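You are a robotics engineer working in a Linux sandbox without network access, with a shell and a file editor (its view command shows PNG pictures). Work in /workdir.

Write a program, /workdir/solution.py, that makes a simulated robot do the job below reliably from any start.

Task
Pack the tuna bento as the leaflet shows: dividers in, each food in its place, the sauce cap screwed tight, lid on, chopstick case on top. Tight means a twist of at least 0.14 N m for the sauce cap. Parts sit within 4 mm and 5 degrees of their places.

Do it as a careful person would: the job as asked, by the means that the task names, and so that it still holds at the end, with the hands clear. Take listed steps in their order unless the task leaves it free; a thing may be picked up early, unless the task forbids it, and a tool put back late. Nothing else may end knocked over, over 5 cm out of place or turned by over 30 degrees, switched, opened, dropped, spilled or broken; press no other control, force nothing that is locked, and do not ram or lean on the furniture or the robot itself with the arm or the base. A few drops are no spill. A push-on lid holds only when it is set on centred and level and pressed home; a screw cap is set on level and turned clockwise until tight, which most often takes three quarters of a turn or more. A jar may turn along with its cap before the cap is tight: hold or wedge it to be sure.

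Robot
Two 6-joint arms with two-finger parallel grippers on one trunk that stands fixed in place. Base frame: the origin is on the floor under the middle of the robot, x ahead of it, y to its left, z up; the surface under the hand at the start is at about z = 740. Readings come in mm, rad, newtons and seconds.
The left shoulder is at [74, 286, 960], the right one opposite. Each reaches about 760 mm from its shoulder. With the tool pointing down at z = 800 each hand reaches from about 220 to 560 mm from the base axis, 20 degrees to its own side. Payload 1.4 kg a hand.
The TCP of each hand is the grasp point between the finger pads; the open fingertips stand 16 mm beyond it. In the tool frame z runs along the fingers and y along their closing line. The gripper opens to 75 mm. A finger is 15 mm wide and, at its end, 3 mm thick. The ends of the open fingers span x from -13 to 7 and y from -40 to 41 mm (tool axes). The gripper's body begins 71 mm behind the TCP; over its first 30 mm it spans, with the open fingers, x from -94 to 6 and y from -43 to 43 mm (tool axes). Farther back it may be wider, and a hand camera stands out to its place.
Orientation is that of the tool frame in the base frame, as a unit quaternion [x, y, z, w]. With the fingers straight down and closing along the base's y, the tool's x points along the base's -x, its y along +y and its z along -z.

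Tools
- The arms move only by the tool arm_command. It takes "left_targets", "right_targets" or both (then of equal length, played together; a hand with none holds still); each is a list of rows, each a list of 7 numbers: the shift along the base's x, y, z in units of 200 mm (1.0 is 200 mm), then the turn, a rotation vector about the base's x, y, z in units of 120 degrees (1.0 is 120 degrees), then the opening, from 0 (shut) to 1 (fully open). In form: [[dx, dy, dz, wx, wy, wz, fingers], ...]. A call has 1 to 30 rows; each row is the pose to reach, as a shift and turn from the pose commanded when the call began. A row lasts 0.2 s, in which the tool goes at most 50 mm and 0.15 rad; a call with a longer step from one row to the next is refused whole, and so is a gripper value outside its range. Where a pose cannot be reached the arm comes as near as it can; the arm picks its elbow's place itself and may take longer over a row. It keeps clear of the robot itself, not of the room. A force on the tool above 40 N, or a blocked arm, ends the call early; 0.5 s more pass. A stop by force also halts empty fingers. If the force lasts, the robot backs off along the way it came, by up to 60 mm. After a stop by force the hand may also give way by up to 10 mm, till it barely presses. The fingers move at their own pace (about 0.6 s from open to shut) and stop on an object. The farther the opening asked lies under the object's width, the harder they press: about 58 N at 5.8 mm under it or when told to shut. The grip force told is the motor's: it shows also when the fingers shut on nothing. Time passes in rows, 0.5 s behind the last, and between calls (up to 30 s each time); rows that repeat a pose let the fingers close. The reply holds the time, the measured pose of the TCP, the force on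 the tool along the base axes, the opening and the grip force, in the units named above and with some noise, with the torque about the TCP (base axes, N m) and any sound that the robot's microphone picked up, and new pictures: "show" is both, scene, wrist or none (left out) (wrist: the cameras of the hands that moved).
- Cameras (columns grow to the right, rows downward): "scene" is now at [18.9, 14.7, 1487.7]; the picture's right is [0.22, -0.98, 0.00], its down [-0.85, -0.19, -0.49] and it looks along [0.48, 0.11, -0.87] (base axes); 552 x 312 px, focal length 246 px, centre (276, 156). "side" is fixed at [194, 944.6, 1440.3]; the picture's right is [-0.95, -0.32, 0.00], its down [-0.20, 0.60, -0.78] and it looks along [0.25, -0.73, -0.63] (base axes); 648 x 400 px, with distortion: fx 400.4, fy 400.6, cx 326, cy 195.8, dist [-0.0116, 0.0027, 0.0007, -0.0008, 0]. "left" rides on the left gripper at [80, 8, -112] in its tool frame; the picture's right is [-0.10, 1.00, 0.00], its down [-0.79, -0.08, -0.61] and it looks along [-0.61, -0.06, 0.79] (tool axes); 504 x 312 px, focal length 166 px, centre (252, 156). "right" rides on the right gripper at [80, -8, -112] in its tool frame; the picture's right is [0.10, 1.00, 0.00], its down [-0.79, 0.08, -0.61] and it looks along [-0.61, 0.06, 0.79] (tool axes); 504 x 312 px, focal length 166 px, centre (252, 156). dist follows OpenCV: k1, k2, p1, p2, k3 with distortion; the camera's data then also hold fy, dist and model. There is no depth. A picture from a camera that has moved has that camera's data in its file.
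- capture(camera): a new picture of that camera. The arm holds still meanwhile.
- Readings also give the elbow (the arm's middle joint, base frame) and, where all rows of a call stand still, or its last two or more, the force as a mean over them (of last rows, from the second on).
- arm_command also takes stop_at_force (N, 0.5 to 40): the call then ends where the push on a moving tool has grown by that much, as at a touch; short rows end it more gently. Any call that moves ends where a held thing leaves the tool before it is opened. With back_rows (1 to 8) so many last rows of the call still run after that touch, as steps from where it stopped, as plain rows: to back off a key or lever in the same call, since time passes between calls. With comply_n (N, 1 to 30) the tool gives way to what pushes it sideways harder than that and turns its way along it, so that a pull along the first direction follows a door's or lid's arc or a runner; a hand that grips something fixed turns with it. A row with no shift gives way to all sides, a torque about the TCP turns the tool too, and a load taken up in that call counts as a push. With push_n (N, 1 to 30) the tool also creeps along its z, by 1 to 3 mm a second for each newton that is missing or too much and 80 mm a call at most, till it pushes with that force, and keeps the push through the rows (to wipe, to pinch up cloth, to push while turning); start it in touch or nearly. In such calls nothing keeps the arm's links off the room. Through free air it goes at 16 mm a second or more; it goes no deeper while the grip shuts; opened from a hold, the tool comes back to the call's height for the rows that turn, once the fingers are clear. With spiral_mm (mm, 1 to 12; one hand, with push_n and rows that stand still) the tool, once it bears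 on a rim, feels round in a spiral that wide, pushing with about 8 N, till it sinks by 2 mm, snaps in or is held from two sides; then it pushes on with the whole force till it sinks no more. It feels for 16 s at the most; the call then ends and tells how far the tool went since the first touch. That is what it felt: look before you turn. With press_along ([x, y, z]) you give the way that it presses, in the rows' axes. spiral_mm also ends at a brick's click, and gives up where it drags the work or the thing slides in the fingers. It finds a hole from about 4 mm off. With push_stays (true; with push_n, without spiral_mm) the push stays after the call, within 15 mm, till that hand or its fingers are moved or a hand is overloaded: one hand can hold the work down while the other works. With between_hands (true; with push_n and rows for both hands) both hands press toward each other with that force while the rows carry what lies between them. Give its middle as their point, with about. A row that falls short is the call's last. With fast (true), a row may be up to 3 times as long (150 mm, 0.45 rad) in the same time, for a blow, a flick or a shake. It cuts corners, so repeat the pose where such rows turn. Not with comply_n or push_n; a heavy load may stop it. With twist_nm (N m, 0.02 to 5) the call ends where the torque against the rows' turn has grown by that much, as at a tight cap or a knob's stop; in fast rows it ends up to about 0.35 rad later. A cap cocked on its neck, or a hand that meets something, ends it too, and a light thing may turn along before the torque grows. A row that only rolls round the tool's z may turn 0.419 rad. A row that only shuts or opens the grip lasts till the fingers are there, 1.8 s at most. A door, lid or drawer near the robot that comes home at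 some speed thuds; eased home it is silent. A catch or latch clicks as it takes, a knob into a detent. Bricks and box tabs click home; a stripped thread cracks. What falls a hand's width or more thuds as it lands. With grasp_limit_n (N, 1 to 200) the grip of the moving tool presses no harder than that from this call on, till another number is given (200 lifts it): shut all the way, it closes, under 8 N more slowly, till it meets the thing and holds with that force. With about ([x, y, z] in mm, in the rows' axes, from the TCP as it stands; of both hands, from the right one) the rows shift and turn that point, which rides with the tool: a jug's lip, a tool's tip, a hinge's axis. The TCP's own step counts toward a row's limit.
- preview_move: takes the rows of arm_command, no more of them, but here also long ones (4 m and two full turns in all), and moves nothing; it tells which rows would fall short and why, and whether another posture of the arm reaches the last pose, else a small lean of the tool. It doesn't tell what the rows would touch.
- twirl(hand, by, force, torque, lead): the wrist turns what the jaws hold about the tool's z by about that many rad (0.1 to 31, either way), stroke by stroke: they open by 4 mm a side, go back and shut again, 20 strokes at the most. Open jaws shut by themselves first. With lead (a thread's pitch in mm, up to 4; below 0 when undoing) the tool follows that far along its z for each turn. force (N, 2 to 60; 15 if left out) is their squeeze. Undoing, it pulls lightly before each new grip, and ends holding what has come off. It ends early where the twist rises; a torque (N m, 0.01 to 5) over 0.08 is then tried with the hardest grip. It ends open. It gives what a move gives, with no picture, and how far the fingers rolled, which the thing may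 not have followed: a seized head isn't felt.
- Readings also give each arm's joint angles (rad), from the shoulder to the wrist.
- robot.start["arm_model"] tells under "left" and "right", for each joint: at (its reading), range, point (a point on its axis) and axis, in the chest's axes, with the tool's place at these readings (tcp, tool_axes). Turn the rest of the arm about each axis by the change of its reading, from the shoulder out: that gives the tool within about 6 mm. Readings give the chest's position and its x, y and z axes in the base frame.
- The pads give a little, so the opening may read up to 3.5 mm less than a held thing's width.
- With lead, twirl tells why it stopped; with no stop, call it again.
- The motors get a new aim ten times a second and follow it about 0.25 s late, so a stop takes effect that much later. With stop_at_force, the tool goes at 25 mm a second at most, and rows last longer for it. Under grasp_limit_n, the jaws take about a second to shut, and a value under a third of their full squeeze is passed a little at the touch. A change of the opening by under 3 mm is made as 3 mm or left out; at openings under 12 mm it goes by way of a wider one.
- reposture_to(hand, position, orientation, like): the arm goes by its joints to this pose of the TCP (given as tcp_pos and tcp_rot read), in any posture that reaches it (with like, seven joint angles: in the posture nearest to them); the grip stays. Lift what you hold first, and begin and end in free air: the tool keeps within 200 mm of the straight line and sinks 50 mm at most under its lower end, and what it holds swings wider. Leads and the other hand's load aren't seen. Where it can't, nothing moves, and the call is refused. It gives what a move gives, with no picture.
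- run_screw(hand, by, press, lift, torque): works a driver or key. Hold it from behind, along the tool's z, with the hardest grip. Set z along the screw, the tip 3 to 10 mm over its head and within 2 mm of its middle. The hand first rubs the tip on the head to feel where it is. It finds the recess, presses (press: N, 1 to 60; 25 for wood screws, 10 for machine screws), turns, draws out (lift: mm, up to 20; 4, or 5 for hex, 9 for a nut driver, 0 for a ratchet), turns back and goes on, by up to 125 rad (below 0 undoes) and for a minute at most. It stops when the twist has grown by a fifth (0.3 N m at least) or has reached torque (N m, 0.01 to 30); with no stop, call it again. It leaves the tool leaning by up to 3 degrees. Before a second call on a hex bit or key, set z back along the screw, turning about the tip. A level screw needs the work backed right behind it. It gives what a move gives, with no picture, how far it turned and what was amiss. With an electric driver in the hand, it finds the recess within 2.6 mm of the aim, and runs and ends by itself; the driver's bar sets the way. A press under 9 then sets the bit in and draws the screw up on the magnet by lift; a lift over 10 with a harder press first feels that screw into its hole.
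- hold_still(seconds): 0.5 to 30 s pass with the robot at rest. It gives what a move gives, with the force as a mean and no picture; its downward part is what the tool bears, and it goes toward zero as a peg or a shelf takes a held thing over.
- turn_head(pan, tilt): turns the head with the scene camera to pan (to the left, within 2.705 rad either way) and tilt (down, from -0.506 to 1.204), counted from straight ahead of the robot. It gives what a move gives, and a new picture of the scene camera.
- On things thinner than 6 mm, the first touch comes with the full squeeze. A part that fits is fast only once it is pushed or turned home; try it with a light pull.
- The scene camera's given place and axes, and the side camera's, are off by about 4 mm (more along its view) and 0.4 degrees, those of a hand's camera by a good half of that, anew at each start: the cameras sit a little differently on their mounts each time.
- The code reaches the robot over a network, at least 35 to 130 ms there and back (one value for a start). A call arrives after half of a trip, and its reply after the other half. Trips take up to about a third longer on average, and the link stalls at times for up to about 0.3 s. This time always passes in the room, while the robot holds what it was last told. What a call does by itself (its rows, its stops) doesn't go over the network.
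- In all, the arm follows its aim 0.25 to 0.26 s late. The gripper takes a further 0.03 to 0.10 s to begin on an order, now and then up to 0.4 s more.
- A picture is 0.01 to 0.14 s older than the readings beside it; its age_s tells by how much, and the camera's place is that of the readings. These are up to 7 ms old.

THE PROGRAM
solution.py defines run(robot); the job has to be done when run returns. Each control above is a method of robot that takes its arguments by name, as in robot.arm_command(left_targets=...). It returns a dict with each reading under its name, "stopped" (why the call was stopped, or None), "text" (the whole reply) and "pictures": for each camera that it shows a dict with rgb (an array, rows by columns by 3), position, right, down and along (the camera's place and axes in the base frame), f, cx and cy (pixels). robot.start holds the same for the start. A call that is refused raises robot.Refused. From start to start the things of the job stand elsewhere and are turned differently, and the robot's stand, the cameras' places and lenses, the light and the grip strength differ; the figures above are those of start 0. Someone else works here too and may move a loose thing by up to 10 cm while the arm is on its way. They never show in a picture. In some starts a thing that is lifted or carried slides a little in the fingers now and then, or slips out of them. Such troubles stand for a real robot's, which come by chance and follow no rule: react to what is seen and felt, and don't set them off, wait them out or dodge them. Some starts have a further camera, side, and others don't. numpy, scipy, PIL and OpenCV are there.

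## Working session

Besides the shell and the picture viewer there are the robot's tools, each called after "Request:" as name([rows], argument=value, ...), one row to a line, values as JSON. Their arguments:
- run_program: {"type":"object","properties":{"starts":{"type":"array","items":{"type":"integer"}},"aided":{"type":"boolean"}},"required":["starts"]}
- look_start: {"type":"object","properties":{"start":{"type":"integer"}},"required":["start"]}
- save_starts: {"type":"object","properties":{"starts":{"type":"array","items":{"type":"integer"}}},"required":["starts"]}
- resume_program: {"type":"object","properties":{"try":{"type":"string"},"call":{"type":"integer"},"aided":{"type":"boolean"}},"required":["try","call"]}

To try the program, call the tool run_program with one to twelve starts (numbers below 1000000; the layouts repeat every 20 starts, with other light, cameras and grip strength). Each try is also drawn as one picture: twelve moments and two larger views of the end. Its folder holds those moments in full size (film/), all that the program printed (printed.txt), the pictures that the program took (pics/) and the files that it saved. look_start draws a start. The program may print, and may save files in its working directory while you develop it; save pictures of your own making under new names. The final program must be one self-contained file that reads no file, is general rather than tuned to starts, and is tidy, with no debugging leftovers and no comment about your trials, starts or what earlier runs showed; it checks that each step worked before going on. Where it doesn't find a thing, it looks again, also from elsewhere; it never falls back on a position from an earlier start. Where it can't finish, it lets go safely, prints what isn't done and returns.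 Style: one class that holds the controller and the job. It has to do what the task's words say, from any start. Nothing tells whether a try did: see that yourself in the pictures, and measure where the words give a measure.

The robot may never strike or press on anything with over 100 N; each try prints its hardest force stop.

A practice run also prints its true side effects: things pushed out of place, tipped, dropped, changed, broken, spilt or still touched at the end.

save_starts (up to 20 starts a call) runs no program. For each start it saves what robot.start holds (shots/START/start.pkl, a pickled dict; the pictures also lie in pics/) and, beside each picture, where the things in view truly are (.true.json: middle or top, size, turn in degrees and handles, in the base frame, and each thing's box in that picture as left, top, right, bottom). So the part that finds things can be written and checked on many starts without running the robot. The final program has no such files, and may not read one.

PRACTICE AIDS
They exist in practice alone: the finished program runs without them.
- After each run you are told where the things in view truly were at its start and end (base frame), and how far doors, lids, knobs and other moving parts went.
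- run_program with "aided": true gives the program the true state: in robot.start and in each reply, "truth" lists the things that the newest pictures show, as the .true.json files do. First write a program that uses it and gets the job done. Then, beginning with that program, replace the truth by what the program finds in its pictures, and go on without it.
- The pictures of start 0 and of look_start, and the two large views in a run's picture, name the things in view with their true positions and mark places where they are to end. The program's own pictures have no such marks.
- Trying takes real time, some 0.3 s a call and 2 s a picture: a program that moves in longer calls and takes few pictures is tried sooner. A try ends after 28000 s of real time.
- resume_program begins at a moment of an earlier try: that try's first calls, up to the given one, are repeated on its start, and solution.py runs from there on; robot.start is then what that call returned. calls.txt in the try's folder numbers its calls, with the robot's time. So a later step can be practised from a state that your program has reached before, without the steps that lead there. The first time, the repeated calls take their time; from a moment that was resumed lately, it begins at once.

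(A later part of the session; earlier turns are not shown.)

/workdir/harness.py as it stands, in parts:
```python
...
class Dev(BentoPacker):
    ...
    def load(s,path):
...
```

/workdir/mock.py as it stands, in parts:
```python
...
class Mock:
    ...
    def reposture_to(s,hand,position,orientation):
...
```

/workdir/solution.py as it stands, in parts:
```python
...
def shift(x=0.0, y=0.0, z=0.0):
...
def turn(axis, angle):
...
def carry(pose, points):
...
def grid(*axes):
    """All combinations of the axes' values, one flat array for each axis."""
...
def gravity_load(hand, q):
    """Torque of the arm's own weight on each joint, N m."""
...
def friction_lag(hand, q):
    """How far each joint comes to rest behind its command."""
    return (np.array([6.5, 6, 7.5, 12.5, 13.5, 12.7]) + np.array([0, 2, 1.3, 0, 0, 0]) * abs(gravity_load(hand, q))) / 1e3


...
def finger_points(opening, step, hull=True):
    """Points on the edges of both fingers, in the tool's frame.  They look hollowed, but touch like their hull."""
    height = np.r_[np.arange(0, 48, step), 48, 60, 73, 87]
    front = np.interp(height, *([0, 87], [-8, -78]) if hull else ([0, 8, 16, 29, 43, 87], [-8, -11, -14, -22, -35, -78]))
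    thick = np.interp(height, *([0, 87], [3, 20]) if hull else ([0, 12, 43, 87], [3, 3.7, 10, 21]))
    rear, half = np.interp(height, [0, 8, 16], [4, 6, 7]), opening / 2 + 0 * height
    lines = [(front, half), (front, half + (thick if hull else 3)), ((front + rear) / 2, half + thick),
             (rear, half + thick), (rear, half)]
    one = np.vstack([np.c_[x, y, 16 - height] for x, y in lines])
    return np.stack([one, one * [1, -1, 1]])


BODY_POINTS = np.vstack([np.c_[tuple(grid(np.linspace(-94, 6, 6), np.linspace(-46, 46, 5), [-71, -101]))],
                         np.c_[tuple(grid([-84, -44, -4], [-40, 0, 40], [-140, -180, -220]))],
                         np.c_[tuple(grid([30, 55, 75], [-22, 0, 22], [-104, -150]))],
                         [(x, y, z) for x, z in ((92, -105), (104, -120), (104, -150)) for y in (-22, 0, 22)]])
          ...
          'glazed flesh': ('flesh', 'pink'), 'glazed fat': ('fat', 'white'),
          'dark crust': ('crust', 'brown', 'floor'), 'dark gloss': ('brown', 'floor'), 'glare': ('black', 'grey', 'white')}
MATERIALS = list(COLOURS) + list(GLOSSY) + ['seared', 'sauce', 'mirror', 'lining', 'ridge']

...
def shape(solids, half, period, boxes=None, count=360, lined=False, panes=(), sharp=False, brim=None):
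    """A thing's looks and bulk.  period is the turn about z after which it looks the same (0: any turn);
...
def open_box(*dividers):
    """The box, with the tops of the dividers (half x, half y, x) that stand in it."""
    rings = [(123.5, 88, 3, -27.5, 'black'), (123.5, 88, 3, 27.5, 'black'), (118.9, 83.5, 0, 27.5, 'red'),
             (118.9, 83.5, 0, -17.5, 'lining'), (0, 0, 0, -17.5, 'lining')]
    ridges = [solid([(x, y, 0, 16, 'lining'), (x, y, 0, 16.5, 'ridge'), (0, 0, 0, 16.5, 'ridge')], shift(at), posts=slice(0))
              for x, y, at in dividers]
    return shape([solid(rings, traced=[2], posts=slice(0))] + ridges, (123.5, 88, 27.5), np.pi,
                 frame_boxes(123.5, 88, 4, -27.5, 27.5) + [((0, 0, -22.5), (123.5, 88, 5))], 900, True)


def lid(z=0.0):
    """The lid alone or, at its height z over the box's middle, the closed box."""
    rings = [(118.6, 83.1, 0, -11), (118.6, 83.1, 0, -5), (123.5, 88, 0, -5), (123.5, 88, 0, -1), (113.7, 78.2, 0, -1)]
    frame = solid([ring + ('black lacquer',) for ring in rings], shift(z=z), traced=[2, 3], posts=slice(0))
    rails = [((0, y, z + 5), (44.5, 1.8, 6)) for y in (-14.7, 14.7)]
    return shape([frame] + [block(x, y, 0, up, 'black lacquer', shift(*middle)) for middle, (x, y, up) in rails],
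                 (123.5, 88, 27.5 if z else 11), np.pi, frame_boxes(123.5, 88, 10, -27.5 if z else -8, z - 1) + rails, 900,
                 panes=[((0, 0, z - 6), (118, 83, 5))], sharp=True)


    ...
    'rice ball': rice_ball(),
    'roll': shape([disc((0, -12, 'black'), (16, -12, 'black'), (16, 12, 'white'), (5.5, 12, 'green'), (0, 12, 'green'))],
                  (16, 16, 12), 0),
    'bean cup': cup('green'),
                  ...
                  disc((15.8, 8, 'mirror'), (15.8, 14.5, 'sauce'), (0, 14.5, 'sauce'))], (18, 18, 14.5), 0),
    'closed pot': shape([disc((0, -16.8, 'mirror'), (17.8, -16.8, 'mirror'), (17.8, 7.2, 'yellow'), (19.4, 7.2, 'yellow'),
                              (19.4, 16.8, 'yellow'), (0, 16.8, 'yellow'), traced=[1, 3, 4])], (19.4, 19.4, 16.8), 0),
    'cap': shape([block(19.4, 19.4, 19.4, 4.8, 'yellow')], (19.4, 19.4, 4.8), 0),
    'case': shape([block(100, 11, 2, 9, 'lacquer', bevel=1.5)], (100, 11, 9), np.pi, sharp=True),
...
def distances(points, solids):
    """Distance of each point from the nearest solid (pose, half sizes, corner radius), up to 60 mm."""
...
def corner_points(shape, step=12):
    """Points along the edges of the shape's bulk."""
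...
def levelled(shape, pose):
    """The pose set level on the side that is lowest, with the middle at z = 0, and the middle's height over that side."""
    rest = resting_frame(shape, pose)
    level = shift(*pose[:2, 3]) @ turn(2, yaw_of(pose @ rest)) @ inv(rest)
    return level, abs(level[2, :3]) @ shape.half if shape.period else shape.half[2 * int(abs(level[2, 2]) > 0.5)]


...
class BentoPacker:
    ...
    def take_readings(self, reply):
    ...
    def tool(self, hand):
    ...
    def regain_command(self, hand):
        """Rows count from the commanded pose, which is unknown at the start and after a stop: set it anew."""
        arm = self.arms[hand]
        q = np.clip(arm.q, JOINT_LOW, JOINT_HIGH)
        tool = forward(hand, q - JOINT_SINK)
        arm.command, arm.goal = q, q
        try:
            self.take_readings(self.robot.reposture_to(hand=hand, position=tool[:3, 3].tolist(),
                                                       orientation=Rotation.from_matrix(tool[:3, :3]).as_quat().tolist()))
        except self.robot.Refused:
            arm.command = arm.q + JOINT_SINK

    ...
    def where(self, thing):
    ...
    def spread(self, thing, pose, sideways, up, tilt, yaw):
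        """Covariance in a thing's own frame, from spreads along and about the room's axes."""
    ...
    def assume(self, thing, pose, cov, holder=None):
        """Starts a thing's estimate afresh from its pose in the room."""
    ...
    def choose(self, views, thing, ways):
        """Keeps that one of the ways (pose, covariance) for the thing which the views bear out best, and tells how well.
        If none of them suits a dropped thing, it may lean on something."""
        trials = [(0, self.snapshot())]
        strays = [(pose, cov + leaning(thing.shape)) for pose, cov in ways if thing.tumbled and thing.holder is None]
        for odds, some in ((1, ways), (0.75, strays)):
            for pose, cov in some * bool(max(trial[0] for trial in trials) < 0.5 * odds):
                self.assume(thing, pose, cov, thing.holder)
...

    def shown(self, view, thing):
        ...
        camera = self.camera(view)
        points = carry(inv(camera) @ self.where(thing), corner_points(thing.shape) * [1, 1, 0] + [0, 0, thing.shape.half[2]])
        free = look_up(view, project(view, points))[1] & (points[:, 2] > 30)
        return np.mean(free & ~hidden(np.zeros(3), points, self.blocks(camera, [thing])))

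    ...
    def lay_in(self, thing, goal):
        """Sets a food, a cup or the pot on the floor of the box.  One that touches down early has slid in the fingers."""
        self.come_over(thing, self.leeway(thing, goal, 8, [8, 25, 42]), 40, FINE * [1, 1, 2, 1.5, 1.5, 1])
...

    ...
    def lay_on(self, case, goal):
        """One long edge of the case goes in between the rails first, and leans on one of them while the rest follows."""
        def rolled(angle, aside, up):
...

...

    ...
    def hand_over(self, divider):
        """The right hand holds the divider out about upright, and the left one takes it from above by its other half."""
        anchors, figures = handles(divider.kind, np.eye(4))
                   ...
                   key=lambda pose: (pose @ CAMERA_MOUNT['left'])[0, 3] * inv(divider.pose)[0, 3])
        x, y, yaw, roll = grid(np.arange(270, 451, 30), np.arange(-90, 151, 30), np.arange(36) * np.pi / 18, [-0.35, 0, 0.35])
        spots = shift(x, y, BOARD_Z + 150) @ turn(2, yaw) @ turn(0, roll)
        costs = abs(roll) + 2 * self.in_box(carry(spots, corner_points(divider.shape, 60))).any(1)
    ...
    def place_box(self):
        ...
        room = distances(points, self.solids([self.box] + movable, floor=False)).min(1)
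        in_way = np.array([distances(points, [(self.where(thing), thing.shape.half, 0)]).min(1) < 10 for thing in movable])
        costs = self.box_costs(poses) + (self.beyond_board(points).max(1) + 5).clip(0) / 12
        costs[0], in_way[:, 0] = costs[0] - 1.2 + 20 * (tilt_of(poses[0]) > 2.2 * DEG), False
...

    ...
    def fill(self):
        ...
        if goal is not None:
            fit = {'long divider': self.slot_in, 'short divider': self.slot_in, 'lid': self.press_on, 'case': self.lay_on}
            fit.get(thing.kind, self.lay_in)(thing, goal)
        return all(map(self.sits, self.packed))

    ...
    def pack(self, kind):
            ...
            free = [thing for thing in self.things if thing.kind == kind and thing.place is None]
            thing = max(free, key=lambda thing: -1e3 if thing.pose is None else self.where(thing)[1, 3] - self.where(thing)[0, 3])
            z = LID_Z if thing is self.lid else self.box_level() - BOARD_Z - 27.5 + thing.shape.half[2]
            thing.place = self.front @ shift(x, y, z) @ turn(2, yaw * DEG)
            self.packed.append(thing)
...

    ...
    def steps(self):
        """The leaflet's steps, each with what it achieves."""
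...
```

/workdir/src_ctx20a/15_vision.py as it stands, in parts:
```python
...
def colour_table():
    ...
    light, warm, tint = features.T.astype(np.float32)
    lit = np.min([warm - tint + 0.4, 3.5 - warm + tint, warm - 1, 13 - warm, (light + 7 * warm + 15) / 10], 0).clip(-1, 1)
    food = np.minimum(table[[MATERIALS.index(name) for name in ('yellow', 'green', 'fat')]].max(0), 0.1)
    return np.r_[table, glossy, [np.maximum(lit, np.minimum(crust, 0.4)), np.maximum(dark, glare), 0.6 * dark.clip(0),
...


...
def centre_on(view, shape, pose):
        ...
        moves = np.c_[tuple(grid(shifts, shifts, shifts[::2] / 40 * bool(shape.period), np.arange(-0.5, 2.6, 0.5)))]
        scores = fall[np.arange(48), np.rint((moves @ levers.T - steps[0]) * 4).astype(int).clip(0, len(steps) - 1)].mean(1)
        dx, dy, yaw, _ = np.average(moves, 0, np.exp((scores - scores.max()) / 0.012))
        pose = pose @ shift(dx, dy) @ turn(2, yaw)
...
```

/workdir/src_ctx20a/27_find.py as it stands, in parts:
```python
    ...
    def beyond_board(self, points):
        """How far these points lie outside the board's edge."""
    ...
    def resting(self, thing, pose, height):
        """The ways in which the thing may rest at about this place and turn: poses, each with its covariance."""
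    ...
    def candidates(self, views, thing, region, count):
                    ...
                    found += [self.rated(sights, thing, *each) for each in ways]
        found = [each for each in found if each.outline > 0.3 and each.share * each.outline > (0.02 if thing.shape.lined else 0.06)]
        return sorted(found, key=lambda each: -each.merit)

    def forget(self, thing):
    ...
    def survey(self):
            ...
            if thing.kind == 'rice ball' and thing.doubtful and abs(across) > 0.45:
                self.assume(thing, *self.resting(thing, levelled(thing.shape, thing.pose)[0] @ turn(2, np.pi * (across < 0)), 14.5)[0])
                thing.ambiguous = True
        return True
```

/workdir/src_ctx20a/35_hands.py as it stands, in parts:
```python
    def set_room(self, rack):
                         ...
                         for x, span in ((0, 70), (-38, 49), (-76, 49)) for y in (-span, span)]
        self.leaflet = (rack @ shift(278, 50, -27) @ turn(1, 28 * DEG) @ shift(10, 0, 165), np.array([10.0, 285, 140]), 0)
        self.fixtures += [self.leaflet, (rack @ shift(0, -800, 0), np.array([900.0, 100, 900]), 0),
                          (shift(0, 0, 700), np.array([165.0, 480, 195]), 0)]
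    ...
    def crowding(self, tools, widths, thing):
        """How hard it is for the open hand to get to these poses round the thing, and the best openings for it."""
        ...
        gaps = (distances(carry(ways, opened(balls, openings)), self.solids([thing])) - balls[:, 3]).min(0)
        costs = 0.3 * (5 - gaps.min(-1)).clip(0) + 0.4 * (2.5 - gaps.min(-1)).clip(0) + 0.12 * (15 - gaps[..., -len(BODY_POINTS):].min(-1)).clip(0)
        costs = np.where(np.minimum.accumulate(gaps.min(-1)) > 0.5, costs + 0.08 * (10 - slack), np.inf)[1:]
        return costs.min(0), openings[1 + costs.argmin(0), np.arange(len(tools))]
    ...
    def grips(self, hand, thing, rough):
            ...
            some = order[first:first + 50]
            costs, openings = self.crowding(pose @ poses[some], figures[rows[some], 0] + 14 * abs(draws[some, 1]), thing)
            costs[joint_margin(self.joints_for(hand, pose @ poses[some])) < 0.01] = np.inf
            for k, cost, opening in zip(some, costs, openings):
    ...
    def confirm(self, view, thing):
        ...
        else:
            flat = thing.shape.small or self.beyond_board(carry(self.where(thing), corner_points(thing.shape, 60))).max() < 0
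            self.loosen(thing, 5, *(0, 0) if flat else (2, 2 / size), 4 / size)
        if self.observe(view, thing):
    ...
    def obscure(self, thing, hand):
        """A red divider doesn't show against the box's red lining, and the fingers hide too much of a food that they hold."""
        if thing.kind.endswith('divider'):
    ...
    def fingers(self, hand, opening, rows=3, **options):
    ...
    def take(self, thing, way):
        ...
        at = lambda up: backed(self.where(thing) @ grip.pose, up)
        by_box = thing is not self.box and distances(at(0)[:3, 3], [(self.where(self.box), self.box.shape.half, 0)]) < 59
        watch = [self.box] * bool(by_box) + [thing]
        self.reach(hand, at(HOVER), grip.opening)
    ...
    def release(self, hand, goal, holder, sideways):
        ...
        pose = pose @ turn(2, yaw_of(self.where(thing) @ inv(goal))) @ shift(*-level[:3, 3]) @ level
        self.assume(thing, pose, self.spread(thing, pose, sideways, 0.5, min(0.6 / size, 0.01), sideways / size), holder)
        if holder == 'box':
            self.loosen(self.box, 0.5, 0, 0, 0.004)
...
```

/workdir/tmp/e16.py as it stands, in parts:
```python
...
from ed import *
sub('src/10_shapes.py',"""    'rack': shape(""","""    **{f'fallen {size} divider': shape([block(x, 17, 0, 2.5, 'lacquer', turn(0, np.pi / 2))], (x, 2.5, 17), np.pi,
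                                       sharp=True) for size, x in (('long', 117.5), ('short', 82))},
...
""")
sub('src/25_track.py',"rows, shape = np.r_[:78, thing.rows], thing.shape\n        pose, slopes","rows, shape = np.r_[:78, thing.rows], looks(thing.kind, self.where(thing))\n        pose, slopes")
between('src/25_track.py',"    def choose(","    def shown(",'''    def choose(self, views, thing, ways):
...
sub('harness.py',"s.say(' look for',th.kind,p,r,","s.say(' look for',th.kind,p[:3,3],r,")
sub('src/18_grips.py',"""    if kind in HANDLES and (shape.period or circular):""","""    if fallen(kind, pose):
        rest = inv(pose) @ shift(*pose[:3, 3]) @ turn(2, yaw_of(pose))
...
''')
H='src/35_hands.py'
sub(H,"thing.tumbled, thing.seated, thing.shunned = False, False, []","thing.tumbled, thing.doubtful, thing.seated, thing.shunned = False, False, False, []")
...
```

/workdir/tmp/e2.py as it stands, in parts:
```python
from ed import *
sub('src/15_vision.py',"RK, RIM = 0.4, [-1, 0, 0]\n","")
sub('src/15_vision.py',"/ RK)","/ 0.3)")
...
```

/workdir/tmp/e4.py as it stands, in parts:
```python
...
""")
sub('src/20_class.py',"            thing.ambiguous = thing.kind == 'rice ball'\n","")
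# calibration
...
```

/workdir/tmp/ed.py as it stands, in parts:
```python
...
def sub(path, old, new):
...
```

```bash
cd /workdir && cat tmp/ed.py; cat harness.py; cat exp/j1.py; cat src/90_run.py
```

```text
import os; os.chdir('/workdir')
P=lambda p: p if '/' in p or p.endswith('.py') else f'src/{p}.py'
def sub(path, old, new):
    path=P(path); s=open(path).read(); assert old in s, (path, old[:60]); open(path,'w').write(s.replace(old,new,1))
def between(path, a, b, new):
    path=P(path); s=open(path).read(); i=s.index(a); j=s.index(b,i) if b else len(s); open(path,'w').write(s[:i]+new+s[j:])

# ======== dev harness
import sys, pickle, time, traceback
np.set_printoptions(precision=1, suppress=True, linewidth=170)
NAME={'closed box':'box','bento box':'box','seared tuna slice':'tuna','omelette slice':'omelette','cucumber roll':'roll','bento lid':'lid'}
U=np.array([1,1,1,1/DEG,1/DEG,1/DEG])
def tpose(t): return shift(*t['centre'])@turn(2,t['yaw']*DEG)
STATS=[0,0]; _search,_fit=search,fit_edges
def search(*a,**k): r=_search(*a,**k); STATS[:]=r[2],0; return r
def fit_edges(*a,**k): r=_fit(*a,**k); STATS[1]=max(STATS[1],r[2]); return r
class Tap:
    def __init__(s,robot): s._r=robot; s.start=robot.start; s.Refused=robot.Refused; s.n=0; s.t=robot.start.get('t',0); s.last=dict(robot.start); s.f=open('calls.pkl','wb'); s.packer=None; MOCK or pickle.dump((0,'start',{},{k:v for k,v in robot.start.items() if k not in('pictures',)}),s.f)
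    drop=None
    def dropped(s,kw):
        h,at,kind=s.drop; s.drop=None; rows=kw[h+'_targets']; k=min(max(int((at-s.t)/.2),0),27); w=min((s.last[h+'_width']+12)/75,1)
        s._r.arm_command(**{h+'_targets':rows[:k]+[rows[min(k+j,len(rows)-1)][:6]+[w] for j in range(3)]}); s.n+=1
        r=dict(s._r.arm_command(**{h+'_targets':[[0]*7]*5},show='both')); r['stopped']='forced drop'
        print(f'[{s.n}] FORCED DROP',kind,h,r[h+'_tcp_pos'],[(t['centre'],t['yaw'],t['tilt']) for t in r.get('truth',[]) if NAME.get(t['name'],t['name'])==kind]); return r
    def __getattr__(s,name):
        def call(**kw):
            s.n+=1
            try: r=s.dropped(kw) if name=='arm_command' and s.drop and s.drop[0]+'_targets' in kw and not {'push_n','twist_nm'}&set(kw) and s.t+.2*len(kw[s.drop[0]+'_targets'])>s.drop[1] else getattr(s._r,name)(**kw)
            except s.Refused as e: print(f'[{s.n}] REFUSED',name,str(e)[:200]); raise
            s.last.update({k:v for k,v in r.items() if k!='pictures'}); s.t=r.get('t',s.t); s.pics=r.get('pictures')
            odd={k:v for k,v in r.items() if 'out of reach' in k or 'sound' in k or 'hear' in k or (k=='stopped' and v)}
            if 'push_n' in kw: odd=r['text'].split('chest')[-1][-400:]
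            if odd: print(f'[{s.n}] t={s.t}',name,str(odd)[:400])
            pickle.dump((s.n,name,kw,{k:v for k,v in r.items() if k not in('pictures','truth')}),s.f); s.f.flush()
            return r
        return call
class Dev(BentoPacker):
    def __init__(s,robot):
        s.obs=open('obs.pkl','wb'); s.quiet=False; s.t0=time.time(); super().__init__(Tap(robot))
    stats=property(lambda s:tuple(STATS))
    def say(s,*a): print(f'[{s.robot.n}] t={s.robot.t:.0f}',*a)
    def truth(s,kind): return [t for t in s.robot.last.get('truth',[]) if NAME.get(t['name'],t['name'])==kind]
    def of(s,kind): return [t for t in s.things if t.kind==kind]
    def from_truth(s):
        for kind in set(KINDS):
            for th,t in zip(s.of(kind),sorted(s.truth(kind),key=lambda t:-t['centre'][0])):
                P=tpose(t); flat=t['tilt']==0; s.assume(th,P,s.spread(th,P,4,.6 if flat else 3,.005 if flat else .03 if t['tilt']<5 else .3,.03))
        s.set_room(shift(*s.of('long divider')[0].pose[:3,3]))
    def view_of(s,camera,picture):
        v=super().view_of(camera,picture); v.n=s.robot.n; v.camera=camera; v.width=s.arms[camera].width if camera in s.arms else 0; v.gains=np.median(s.gains.get(camera,[np.ones(3)])[-9:],0); return v
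    def observe(s,view,thing,*a,**k):
        rows=np.r_[:78,thing.rows]; M0,J=s.expect(view,thing); cov=J@s.cov[np.ix_(rows,rows)]@J.T; blocks=s.blocks(s.camera(view),[thing])
        ok=super().observe(view,thing,*a,**k); M1,_=s.expect(view,thing)
        pickle.dump(dict(n=view.n,hand=view.hand,width=view.width,gains=view.gains,kind=thing.kind,held=thing.holder,stats=s.stats[:2],M0=M0,M1=M1,cov=cov,ok=ok,blocks=blocks,cam=s.camera(view)),s.obs); s.obs.flush()
        if not(s.quiet and ok): s.say(' see',thing.kind,thing.holder or '',untwist(inv(M0)@M1)*U if ok else 'FAILED %.2f %.2f'%s.stats[:2])
        return ok
    def layout(s):
        T=pickle.load(open('/workdir/tmp/truths.pkl','rb')); box=lambda L:np.array([t['centre'] for t in L if t['name']=='bento box'][0])
        return min(range(20),key=lambda n:norm(box(T[n])-box(s.robot.start['truth'])))
    def force(s,hand='left'): return np.array(s.robot.last.get(hand+'_mean force',s.robot.last[hand+'_ft_force']))
    def save(s,name):
        pickle.dump({k:v for k,v in vars(s).items() if k not in('robot','obs','t0','setback')},open(name+'.state','wb')); s.say('state saved',name); open(name+'.stamp','w').write(repr((s.robot.t,list(s.robot.last['left_tcp_pos']))))
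    def load(s,path):
        d=pickle.load(open(path,'rb')); d.pop('stats',0); new=s.things; vars(s).update(d)
        for a in s.arms.values(): vars(a).setdefault('gaps',[]); vars(a).setdefault('pace',1.); vars(a).setdefault('squeeze',0)
        for t,n in zip(s.things,new): v={**vars(n),**vars(t)}; vars(t).clear(); vars(t).update(v); t.shape=SHAPES[t.kind]
    def hold_pot(s):
        s.fingers('right',0,grasp_limit_n=30); s.say(' HOLD POT',s.arms['right'].width); return super().hold_pot()
    def drag_box(s): s.say('DRAG',s.where(s.box)[:3,3],s.box_cost,s.box_costs(s.where(s.box)[None])); super().drag_box(); s.say(' dragged',s.where(s.box)[:3,3],s.box_cost)
    def take(s,th,way):
        if th.holder!=way.hand:
            g=way.grip; T=s.where(th)@g.pose; a=untwist(inv(g.pose)@g.held)[3:]/DEG
            s.say('PICK',th.kind,way.hand,s.where(th)[:3,3],'tilt %.0f tool tilt %.0f askew %.0f open %.0f/%.0f cost %.1f/%.1f'%(tilt_of(s.where(th))/DEG,tilt_of(T@FLIP)/DEG,norm(a),g.opening,g.width,getattr(g,'cost',0),getattr(way,'cost',0)),*(('->',way.goal[:3,3],'yaw %.0f tilt %.0f'%(yaw_of(way.goal)/DEG,tilt_of(way.goal)/DEG)) if hasattr(way,'goal') else ()))
        return super().take(th,way)
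    def raise_fallen(s,th): s.say('FALLEN',th.kind,th.holder,s.where(th)[:3,3],s.where(th)[:3,1],s.where(th)[:3,2],s.where(s.box)[:3,3]); return super().raise_fallen(th)
    def true_off(s,th):
        T=s.truth(th.kind); B=s.truth('box')
        if not T or not B or th.place is None: return ''
        B=tpose(B[0]); B=B@turn(2,np.pi*(B[:3,0]@s.where(s.box)[:3,0]<0)); t=min(T,key=lambda t:norm(t['centre']-(B@th.place)[:3,3])); d=inv(th.place)@inv(B)@tpose(t)
        return 'true %s yaw %.0f tilt %.0f'%(d[:3,3].round(0),wrap(yaw_of(d),np.pi)/DEG*bool(th.shape.period),t['tilt'])
    def inspect(s,things):
        for th in things:
            super().inspect([th]); d=inv(th.place)@th.pose
            s.say('SITS' if s.sits(th) else 'OFF',th.kind,d[:3,3],'yaw %.1f tilt %.1f'%(wrap(yaw_of(d),np.pi)/DEG*bool(th.shape.period),tilt_of(d)/DEG),'doubt'*bool(th.doubtful),s.true_off(th))
    def grasp(s,h,th,g):
        m=s.miss(h,s.where(th)@g.pose)*U
        try: super().grasp(h,th,g); s.robot.drop=VICTIM(s,h,th)
        finally: s.say(' grasp miss',m,'width',s.arms[h].width,'force',s.robot.last.get(h+'_grip_force'))
    def release(s,h,goal,holder,sw):
        th=s.held(h); s.robot.drop=None
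        if holder: s.say(' release',untwist(inv(s.frame(holder)@goal)@s.where(th))*U,'width',s.arms[h].width,s.true_off(th))
        return super().release(h,goal,holder,sw)
    def gauge(s,b,g,w): s.say(' GAUGE',b.kind,'%.1f'%(s.arms[b.holder].width+.25*s.arms[b.holder].squeeze),g.width,[t['tilt'] for t in sorted(s.truth(b.kind),key=lambda t:norm(t['centre']-s.where(b)[:3,3]))[:1]]); super().gauge(b,g,w)
    def offsets(s,th,goal):
        h=super().offsets(th,goal); s.say(' height %.1f'%h[:,2].max(),untwist(inv(s.where(s.box)@goal)@s.where(th))*U,s.force()); return h
    def back_off(s):
        s.setbacks=getattr(s,'setbacks',0)+1; s.say('setback',s.setbacks)
        if s.setbacks>LIMIT: raise KeyError('too many setbacks')
        super().back_off()
    def table_views(s,count):
        s.sweeps=getattr(s,'sweeps',0)+1; s.say('table views')
        if s.sweeps>LIMIT+1: raise KeyError('too many sweeps')
        return super().table_views(count)
    def look_for(s,th,p,r):
        s.merits=[]; n=s.robot.n; ok=super().look_for(th,p,r); s.say(' look for',th.kind,p[:3,3],r,'from',n,'%.2f'%ok,'' if th.pose is None else 'tilt %.0f'%(tilt_of(s.where(th))/DEG)); return ok
    def sees_pot(s,goal):
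        ok=super().sees_pot(goal); s.say(' SEES POT',ok,s.pot.pose[:3,3],'%.2f %.2f'%s.stats[:2]); return ok
    def turn_down(s,arc):
        th=s.held('left'); rel=lambda:(inv(s.where(s.box))@s.where(th))[:3,3]-arc[0,:3,3]; old=s.approach; out=[rel()]
        def approach(*a): old(*a); out.append(rel()); out.append('F%.0f'%s.force()[2])
        s.approach=approach
        try: super().turn_down(arc)
        finally: del s.approach; s.say(' TURN',th.kind,len(arc),*out)
    def noted(s,thing,each,found):
        if not s.quiet: s.say(' noted',thing.kind,each.pose[:3,3],'tilt %.0f share %.2f outline %.2f merit %.0f'%(tilt_of(each.pose)/DEG,each.share,each.outline,each.merit))
    def error(s,th):
        T=[t for t in s.robot.last.get('truth',[]) if NAME.get(t['name'],t['name'])==th.kind] or [t for t in s.robot.start.get('truth',[]) if NAME.get(t['name'],t['name'])==th.kind]
        if th.pose is None: return th.kind+' MISSING'
        if not T: return ''
        P=s.where(th); t=min(T,key=lambda t:norm(t['centre']-P[:3,3])); d=P[:3,3]-t['centre']; tl=tilt_of(P)/DEG; dy=abs(wrap(yaw_of(P)-t['yaw']*DEG,np.pi))/DEG*bool(th.shape.period)
        return f"{th.kind} off {norm(d[:2]):.0f} dz {d[2]:.0f} tilt {tl:.0f}/{t['tilt']:.0f} yaw {dy:.0f}" if norm(d[:2])>20 or abs(tl-t['tilt'])>8 or(dy>8 and tl<45) else ''
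MOCK=False; LIMIT=9
def VICTIM(s,h,th): return None
def phases(s):
    def pack(*kinds): return lambda:[s.pack(k) for k in kinds]
    return dict(survey=lambda:s.attempt('survey',s.survey),box=lambda:s.attempt('box',s.place_box),dividers=pack('long divider','short divider'),fan=lambda:s.attempt('fan',s.face_fan),
        tuna=pack('tuna'),omelette=pack('omelette'),rice=pack('rice ball'),cups=pack('ginger cup','bean cup'),rolls=pack('roll'),pot=pack('pot'),
        cap=lambda:s.attempt('cap',s.seal_pot),check=lambda:s.attempt('check',s.check_over),lid=pack('lid'),case=pack('case'))
def go(s,*names):
    for name in names or phases(s):
        s.say('=====',name); s.setbacks=s.sweeps=0; phases(s)[name](); s.save(name); s.done=name
def resume(s):
    import glob
    for f in sorted(glob.glob('/workdir/runs/*/*.stamp'))[::-1]:
        t,p=eval(open(f).read())
        if s.robot.start['t']>0 and abs(t-s.robot.start['t'])<.35 and norm(np.subtract(p,s.robot.start['left_tcp_pos']))<2:
            s.load(f[:-5]+'state'); s.quiet=True; s.say('loaded',f); N=list(phases(s)); name=f.split('/')[-1][:-6]
            return N[N.index(name)+1:] if name in N else N
    return list(phases(s))
def run(robot):
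    import contextlib
    s=Dev(robot); s.done=''; err=''
    with open('log.txt','w',buffering=1) as f, contextlib.redirect_stdout(sys.stdout if MOCK else f):
        try: experiment(s)
        except Exception: print(traceback.format_exc()); err=traceback.format_exc().splitlines()[-1]
    s.say('done',s.done,err,'real',round(time.time()-s.t0),'cpu',round(time.process_time()))
def experiment(s):
    s.quiet=True; go(s,*resume(s))


def run(robot):
    BentoPacker(robot).work()
```

```bash
cd /workdir && cat > tmp/e1.py <<'EOF'
from ed import *
sub('05_arm', """    return (np.array([6.5, 6, 7.5, 12.5, 13.5, 12.7]) + np.array([0, 2, 1.3, 0, 0, 0]) * abs(gravity_load(hand, q))) / 1e3""",
"""    return (np.array([6.5, 6, 7.5, 12.5, 13.5, 12.7])
            + np.array([0, 2, 1.3, 0, 0, 0]) * abs(gravity_load(hand, q))) / 1e3""")
sub('05_arm', """*([0, 87], [-8, -78]) if hull else ([0, 8, 16, 29, 43, 87], [-8, -11, -14, -22, -35, -78]))""",
"""*([0, 87], [-8, -78]) if hull else
                      ([0, 8, 16, 29, 43, 87], [-8, -11, -14, -22, -35, -78]))""")
sub('10_shapes', """'dark gloss': ('brown', 'floor'), 'glare'""", """'dark gloss': ('brown', 'floor'),
          'glare'""")
sub('10_shapes', """(0, 0, 0, 16.5, 'ridge')], shift(at), posts=slice(0))
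              for x, y, at in dividers]""", """(0, 0, 0, 16.5, 'ridge')],
                    shift(at), posts=slice(0)) for x, y, at in dividers]""")
sub('10_shapes', """ + rails, 900,
                 panes=""", """ + rails,
                 900, panes=""")
sub('10_shapes', """(5.5, 12, 'green'), (0, 12, 'green'))],
                  (16, 16, 12), 0),""", """(5.5, 12, 'green'),
                        (0, 12, 'green'))], (16, 16, 12), 0),""")
sub('10_shapes', """(17.8, 7.2, 'yellow'), (19.4, 7.2, 'yellow'),
                              (19.4, 16.8, 'yellow'), (0, 16.8, 'yellow'), traced=[1, 3, 4])], (19.4, 19.4, 16.8), 0),""",
"""(17.8, 7.2, 'yellow'),
                              (19.4, 7.2, 'yellow'), (19.4, 16.8, 'yellow'), (0, 16.8, 'yellow'), traced=[1, 3, 4])],
                        (19.4, 19.4, 16.8), 0),""")
sub('15_vision', """13 - warm, (light + 7 * warm + 15) / 10], 0).clip(-1, 1)""", """13 - warm,
                  (light + 7 * warm + 15) / 10], 0).clip(-1, 1)""")
sub('15_vision', """        scores = fall[np.arange(48), np.rint((moves @ levers.T - steps[0]) * 4).astype(int).clip(0, len(steps) - 1)].mean(1)
""", """        reached = np.rint((moves @ levers.T - steps[0]) * 4).astype(int).clip(0, len(steps) - 1)
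        scores = fall[np.arange(48), reached].mean(1)
""")
sub('18_grips', "The pose set level on the side that is lowest, with the middle at z = 0, and the middle's height over that side.",
 "The pose set level on its lowest side, with the middle at z = 0, and the middle's height over that side.")
sub('20_class', """            self.take_readings(self.robot.reposture_to(hand=hand, position=tool[:3, 3].tolist(),
                                                       orientation=Rotation.from_matrix(tool[:3, :3]).as_quat().tolist()))
""", """            self.take_readings(self.robot.reposture_to(
                hand=hand, position=tool[:3, 3].tolist(),
                orientation=Rotation.from_matrix(tool[:3, :3]).as_quat().tolist()))
""")
sub('25_track', "Keeps that one of the ways (pose, covariance) for the thing which the views bear out best, and tells how well.",
 "Of the ways (pose, covariance) for the thing, keeps the one that the views bear out best, and tells how well.")
sub('25_track', """        points = carry(inv(camera) @ self.where(thing), corner_points(thing.shape) * [1, 1, 0] + [0, 0, thing.shape.half[2]])
""", """        points = carry(inv(camera) @ self.where(thing),
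                       corner_points(thing.shape) * [1, 1, 0] + [0, 0, thing.shape.half[2]])
""")
sub('27_find', """        found = [each for each in found if each.outline > 0.3 and each.share * each.outline > (0.02 if thing.shape.lined else 0.06)]
""", """        found = [each for each in found
                 if each.outline > 0.3 and each.share * each.outline > (0.02 if thing.shape.lined else 0.06)]
""")
sub('27_find', """                self.assume(thing, *self.resting(thing, levelled(thing.shape, thing.pose)[0] @ turn(2, np.pi * (across < 0)), 14.5)[0])
""", """                level = levelled(thing.shape, thing.pose)[0] @ turn(2, np.pi * (across < 0))
                self.assume(thing, *self.resting(thing, level, 14.5)[0])
""")
sub('35_hands', """shift(10, 0, 165), np.array([10.0, 285, 140]), 0)""", """shift(10, 0, 165),
                        np.array([10.0, 285, 140]), 0)""")
sub('35_hands', """        costs = 0.3 * (5 - gaps.min(-1)).clip(0) + 0.4 * (2.5 - gaps.min(-1)).clip(0) + 0.12 * (15 - gaps[..., -len(BODY_POINTS):].min(-1)).clip(0)
""", """        costs = (0.3 * (5 - gaps.min(-1)).clip(0) + 0.4 * (2.5 - gaps.min(-1)).clip(0)
                 + 0.12 * (15 - gaps[..., -len(BODY_POINTS):].min(-1)).clip(0))
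""")
sub('35_hands', """            costs, openings = self.crowding(pose @ poses[some], figures[rows[some], 0] + 14 * abs(draws[some, 1]), thing)
""", """            widths = figures[rows[some], 0] + 14 * abs(draws[some, 1])
            costs, openings = self.crowding(pose @ poses[some], widths, thing)
""")
sub('35_hands', """            flat = thing.shape.small or self.beyond_board(carry(self.where(thing), corner_points(thing.shape, 60))).max() < 0
""", """            flat = (thing.shape.small
                    or self.beyond_board(carry(self.where(thing), corner_points(thing.shape, 60))).max() < 0)
""")
sub('35_hands', "A red divider doesn't show against the box's red lining, and the fingers hide too much of a food that they hold.",
 "A red divider doesn't show against the box's red lining, and the fingers hide too much of a held food.")
sub('35_hands', """        by_box = thing is not self.box and distances(at(0)[:3, 3], [(self.where(self.box), self.box.shape.half, 0)]) < 59
""", """        by_box = (thing is not self.box
                  and distances(at(0)[:3, 3], [(self.where(self.box), self.box.shape.half, 0)]) < 59)
""")
sub('35_hands', """        self.assume(thing, pose, self.spread(thing, pose, sideways, 0.5, min(0.6 / size, 0.01), sideways / size), holder)
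""", """        spread = self.spread(thing, pose, sideways, 0.5, min(0.6 / size, 0.01), sideways / size)
        self.assume(thing, pose, spread, holder)
""")
sub('40_job', "Sets a food, a cup or the pot on the floor of the box.  One that touches down early has slid in the fingers.",
 "Sets a food, a cup or the pot on the box's floor.  One that touches down early has slid in the fingers.")
sub('40_job', "One long edge of the case goes in between the rails first, and leans on one of them while the rest follows.",
 "One long edge of the case goes in between the rails first, and leans on one while the rest follows.")
sub('40_job', "The right hand holds the divider out about upright, and the left one takes it from above by its other half.",
 "The right hand holds the divider out about upright; the left takes it from above by its other half.")
sub('40_job', """grid(np.arange(270, 451, 30), np.arange(-90, 151, 30), np.arange(36) * np.pi / 18, [-0.35, 0, 0.35])""",
"""grid(np.arange(270, 451, 30), np.arange(-90, 151, 30), np.arange(36) * np.pi / 18,
                               [-0.35, 0, 0.35])""")
sub('40_job', """.min(1) < 10 for thing in movable])""", """.min(1) < 10
                           for thing in movable])""")
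sub('40_job', """'short divider': self.slot_in, 'lid': self.press_on, 'case': self.lay_on}""", """'short divider': self.slot_in,
                   'lid': self.press_on, 'case': self.lay_on}""")
sub('40_job', """            thing = max(free, key=lambda thing: -1e3 if thing.pose is None else self.where(thing)[1, 3] - self.where(thing)[0, 3])
""", """            thing = max(free, key=lambda thing: -1e3 if thing.pose is None
                        else self.where(thing)[1, 3] - self.where(thing)[0, 3])
""")
EOF
cd tmp && python e1.py && cd .. && awk 'length>120{print FILENAME":"FNR": "$0}' src/*.py; grep -n "reached\b" src/15_vision.py | head; sed -n 58,75p src/35_hands.py; sed -n 288,305p src/27_find.py; sed -n 378,392p src/35_hands.py; ./build.sh && python -c "
import solution,pickle,types
r=types.SimpleNamespace(start=pickle.load(open('shots/0/start.pkl','rb')),Refused=KeyError)
b=solution.BentoPacker(r); print('ok',len(b.things))"; python -m pyflakes solution.py 2>&1 | head
```

```text
272:        reached = np.rint((moves @ levers.T - steps[0]) * 4).astype(int).clip(0, len(steps) - 1)
273:        scores = fall[np.arange(48), reached].mean(1)
        draws = np.c_[pitch, np.zeros((len(rows), 4))]
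        if rough:
            rows, draws = map(np.concatenate, zip((rows, draws), self.rough_draws(hand, thing, anchors, figures)))
        poses, held, least = grip_poses(anchors[rows], figures[rows], draws)
        least += self.awkwardness(hand, pose @ poses) + 2.5 * thing.ambiguous * (figures[rows, 0] > 40)
        least[np.isinf(self.awkwardness(hand, backed(pose @ poses, HOVER)))] = np.inf
        for failed in thing.shunned:
            least += 1.5 * (norm(untwist(inv(failed) @ pose @ poses) / [20, 20, 20, 0.5, 0.5, 0.5], axis=1) < 1)
        order = np.argsort(least)[:np.isfinite(least).sum()]
        for first in range(0, len(order), 50):
            some = order[first:first + 50]
            widths = figures[rows[some], 0] + 14 * abs(draws[some, 1])
            costs, openings = self.crowding(pose @ poses[some], widths, thing)
            costs[joint_margin(self.joints_for(hand, pose @ poses[some])) < 0.01] = np.inf
            for k, cost, opening in zip(some, costs, openings):
                if np.isfinite(cost):
                    yield SimpleNamespace(pose=poses[k], held=held[k], width=figures[rows[k], 0], opening=opening,
                                          least=least[k], cost=least[k] + cost)
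            self.set_room(self.dividers[0].pose @ turn(2, -np.pi / 2))
            for divider, y in zip(self.dividers[1:], (38, 76)):
                pose = self.dividers[0].pose @ shift(y=y)
                self.assume(divider, pose, self.spread(divider, pose, 4, 0.5, 0.004, 0.015))
        views, region = self.table_views(5)
        self.set_room(self.dividers[0].pose @ turn(2, -np.pi / 2))
        self.identify(views, [self.lid, self.case], region)
        self.identify(views, [thing for thing in self.things if thing.shape.small], region)
        for thing in self.known([self.box] + self.dividers):
            thing.doubtful = self.beyond_board(thing.pose[:3, 3]) > -14 or thing is self.pot
            across = thing.pose[:3, 0] @ self.outward(thing.pose[:3, 3])
            if thing.kind == 'rice ball' and thing.doubtful and abs(across) > 0.45:
                level = levelled(thing.shape, thing.pose)[0] @ turn(2, np.pi * (across < 0))
                self.assume(thing, *self.resting(thing, level, 14.5)[0])
                thing.ambiguous = True
        return True

        return self.frame(holder) @ shift(z=up) @ goal @ inv(self.held(hand).pose)

    def release(self, hand, goal, holder, sideways):
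        """Lets go of the load, which is taken to come to rest level at about the goal, and draws back."""
        thing, arm = self.held(hand), self.arms[hand]
        cost, opening = self.crowding(self.tool(hand)[None] @ shift(z=-2), arm.width, thing)
        goal, size = self.frame(holder) @ goal, thing.shape.half.max()
        level, height = levelled(thing.shape, goal)
        pose = shift(*self.where(thing)[:2, 3], carry(goal, corner_points(thing.shape))[:, 2].min() + height)
        pose = pose @ turn(2, yaw_of(self.where(thing) @ inv(goal))) @ shift(*-level[:3, 3]) @ level
        spread = self.spread(thing, pose, sideways, 0.5, min(0.6 / size, 0.01), sideways / size)
        self.assume(thing, pose, spread, holder)
        if holder == 'box':
            self.loosen(self.box, 0.5, 0, 0, 0.004)
        self.fingers(hand, opening[0] if np.isfinite(cost[0]) else arm.width + 7)
ok 19
python3.13: No module named pyflakes
```

```bash
cd /workdir && python - <<'EOF'
import ast,difflib,glob
old=''.join(open(f).read() for f in sorted(glob.glob('src_ctx20a/*.py')))
new=''.join(open(f).read() for f in sorted(glob.glob('src/*.py')))
a=ast.unparse(ast.parse(old)).splitlines(); b=ast.unparse(ast.parse(new)).splitlines()
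for l in difflib.unified_diff(a,b,lineterm='',n=0):
    if l[0] in '+-': print(l[:150])
EOF
sed -n 262,276p src/15_vision.py; sed -n 540,660p src/40_job.py; ./build.sh exp/j1.py
```

```text
--- 
+++ 
-        scores = fall[np.arange(48), np.rint((moves @ levers.T - steps[0]) * 4).astype(int).clip(0, len(steps) - 1)].mean(1)
+        reached = np.rint((moves @ levers.T - steps[0]) * 4).astype(int).clip(0, len(steps) - 1)
+        scores = fall[np.arange(48), reached].mean(1)
-    """The pose set level on the side that is lowest, with the middle at z = 0, and the middle's height over that side."""
+    """The pose set level on its lowest side, with the middle at z = 0, and the middle's height over that side."""
-        """Keeps that one of the ways (pose, covariance) for the thing which the views bear out best, and tells how well.
+        """Of the ways (pose, covariance) for the thing, keeps the one that the views bear out best, and tells how well.
-                self.assume(thing, *self.resting(thing, levelled(thing.shape, thing.pose)[0] @ turn(2, np.pi * (across < 0)), 14.5)[0])
+                level = levelled(thing.shape, thing.pose)[0] @ turn(2, np.pi * (across < 0))
+                self.assume(thing, *self.resting(thing, level, 14.5)[0])
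-            costs, openings = self.crowding(pose @ poses[some], figures[rows[some], 0] + 14 * abs(draws[some, 1]), thing)
+            widths = figures[rows[some], 0] + 14 * abs(draws[some, 1])
+            costs, openings = self.crowding(pose @ poses[some], widths, thing)
-        """A red divider doesn't show against the box's red lining, and the fingers hide too much of a food that they hold."""
+        """A red divider doesn't show against the box's red lining, and the fingers hide too much of a held food."""
-        self.assume(thing, pose, self.spread(thing, pose, sideways, 0.5, min(0.6 / size, 0.01), sideways / size), holder)
+        spread = self.spread(thing, pose, sideways, 0.5, min(0.6 / size, 0.01), sideways / size)
+        self.assume(thing, pose, spread, holder)
-        """Sets a food, a cup or the pot on the floor of the box.  One that touches down early has slid in the fingers."""
+        """Sets a food, a cup or the pot on the box's floor.  One that touches down early has slid in the fingers."""
-        """One long edge of the case goes in between the rails first, and leans on one of them while the rest follows."""
+        """One long edge of the case goes in between the rails first, and leans on one while the rest follows."""
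-        """The right hand holds the divider out about upright, and the left one takes it from above by its other half."""
+        """The right hand holds the divider out about upright; the left takes it from above by its other half."""
    points = (normal + (sign * along)[:, None] * normal[:, ::-1]) * [x, y]
    levers = np.c_[normal, points[:, 0] * normal[:, 1] - points[:, 1] * normal[:, 0], -np.ones(48)]
    steps, green = np.arange(-14, 12, 0.25), view.colour @ inv(OPPONENT)[1]
    lines = np.dstack([points[:, None] + normal[:, None] * steps[:, None], np.full((48, len(steps)), shape.brim)])
    for span in (6, 1.5):
        pixels = project(view, carry(pose, lines)).astype(np.float32)
        light = cv2.remap(green, pixels[..., 0], pixels[..., 1], cv2.INTER_CUBIC, borderMode=cv2.BORDER_REPLICATE)
        fall = np.tanh((np.roll(light, 4, 1) - np.roll(light, -4, 1)) / (1.2 * np.quantile(light[:, 40:56], 0.85) + 20))
        shifts = np.linspace(-span, span, 13)
        moves = np.c_[tuple(grid(shifts, shifts, shifts[::2] / 40 * bool(shape.period), np.arange(-0.5, 2.6, 0.5)))]
        reached = np.rint((moves @ levers.T - steps[0]) * 4).astype(int).clip(0, len(steps) - 1)
        scores = fall[np.arange(48), reached].mean(1)
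        dx, dy, yaw, _ = np.average(moves, 0, np.exp((scores - scores.max()) / 0.012))
        pose = pose @ shift(dx, dy) @ turn(2, yaw)
    return pose, scores.max()
            self.pick(thing, way)
            thing.tries = 0
            return inv(self.where(self.box)) @ (self.plan('left', thing, self.seats(thing)) or way).goal
        if thing.shape.small:
            self.stage(thing)
        elif thing.holder == 'left' or thing not in self.dividers:
            self.shove(thing, *self.sidings(thing, []))
        else:
            thing.doubtful = thing.tumbled = thing.tries > 2
        return None

    def fill(self):
        """One step for the first of the things packed so far that isn't in its place; True once they all are."""
        self.clear_doubts([self.box] + self.packed)
        thing = next((thing for thing in self.packed if not self.sits(thing)), None)
        if thing in self.dividers and self.box.kind == 'divided box':
            self.square_up(thing)
            return False
        loose = thing and thing.holder == 'box' and not thing.ambiguous and (thing.shape.small or thing is self.case)
        if loose and (self.misfit(thing) < [7, 4, 10]).all():
            self.unload('left')
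            self.inspect([thing])
        goal = self.fetch(thing) if thing and not self.sits(thing) else None
        if goal is not None:
            fit = {'long divider': self.slot_in, 'short divider': self.slot_in,
                   'lid': self.press_on, 'case': self.lay_on}
            fit.get(thing.kind, self.lay_in)(thing, goal)
        return all(map(self.sits, self.packed))

    def attempt(self, name, step):
        """Repeats a step until it reports success, backing off after each setback."""
        for _ in range(30):
            try:
                if step():
                    return
            except self.setback as setback:
                print(f'{name}: {setback}')
                self.back_off()
        raise RuntimeError(f'{name} did not succeed')

    def back_off(self):
        """Lifts the hands off the work.  A large thing may have swung in the fingers, so it is lifted further."""
        for hand in SIDE:
            thing = self.held(hand)
            large = thing is not None and not thing.shape.small
            if self.tool(hand)[2, 3] < BOARD_Z + 85 + 30 * large:
                with suppress(RuntimeError):
                    self.withdraw(hand, HOVER + 35 * large)
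                if large:
                    self.cov[np.ix_(thing.rows, thing.rows)] += 16 * self.arms[hand].sliding

    def pack(self, kind):
        """Puts all things of a kind in their places, the nearest first."""
        for x, y, yaw in PLACES[kind]:
            free = [thing for thing in self.things if thing.kind == kind and thing.place is None]
            thing = max(free, key=lambda thing: -1e3 if thing.pose is None
                        else self.where(thing)[1, 3] - self.where(thing)[0, 3])
            z = LID_Z if thing is self.lid else self.box_level() - BOARD_Z - 27.5 + thing.shape.half[2]
            thing.place = self.front @ shift(x, y, z) @ turn(2, yaw * DEG)
            self.packed.append(thing)
            self.attempt(f'placing the {kind}', self.fill)

    def check_over(self):
        self.inspect([thing for thing in self.packed if thing.shape.small and self.sits(thing)])
        return self.fill()

    def steps(self):
        """The leaflet's steps, each with what it achieves."""
        def packing(*kinds):
            return lambda: [self.pack(kind) for kind in kinds]

        return [('finding the things', lambda: self.attempt('looking over the table', self.survey)),
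                ('setting the box ready', lambda: self.attempt('moving the box', self.place_box)),
                ('fitting the dividers', packing('long divider', 'short divider')),
                ('finding the front of the box', lambda: self.attempt('looking for the fan', self.face_fan)),
                ('filling the back row', packing('tuna', 'omelette', 'rice ball')),
                ('filling the front row', packing('ginger cup', 'bean cup', 'roll', 'pot')),
                ('screwing the cap tight', lambda: self.attempt('sealing the pot', self.seal_pot)),
                ('checking the filling', lambda: self.attempt('checking the filling', self.check_over)),
                ('pressing the lid on', packing('lid')),
                ('laying the chopstick case on top', packing('case'))]

    def clear_hands(self):
        """Puts down whatever is held and takes both hands away from the work."""
        for hand in SIDE:
            with suppress(*self.setback):
                self.attempt('letting go', lambda: self.unload(hand) or self.held(hand) is None)
            with suppress(*self.setback):
                self.back_off()
                self.travel(hand, PARKED[hand], 75)

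    def work(self):
        steps = self.steps()
        try:
            while steps:
                steps[0][1]()
                steps.pop(0)
            print('The bento is packed.')
        except Exception as trouble:
            print(f'Giving up: {trouble}. Not done: ' + '; '.join(name for name, _ in steps) + '.')
        self.clear_hands()
```

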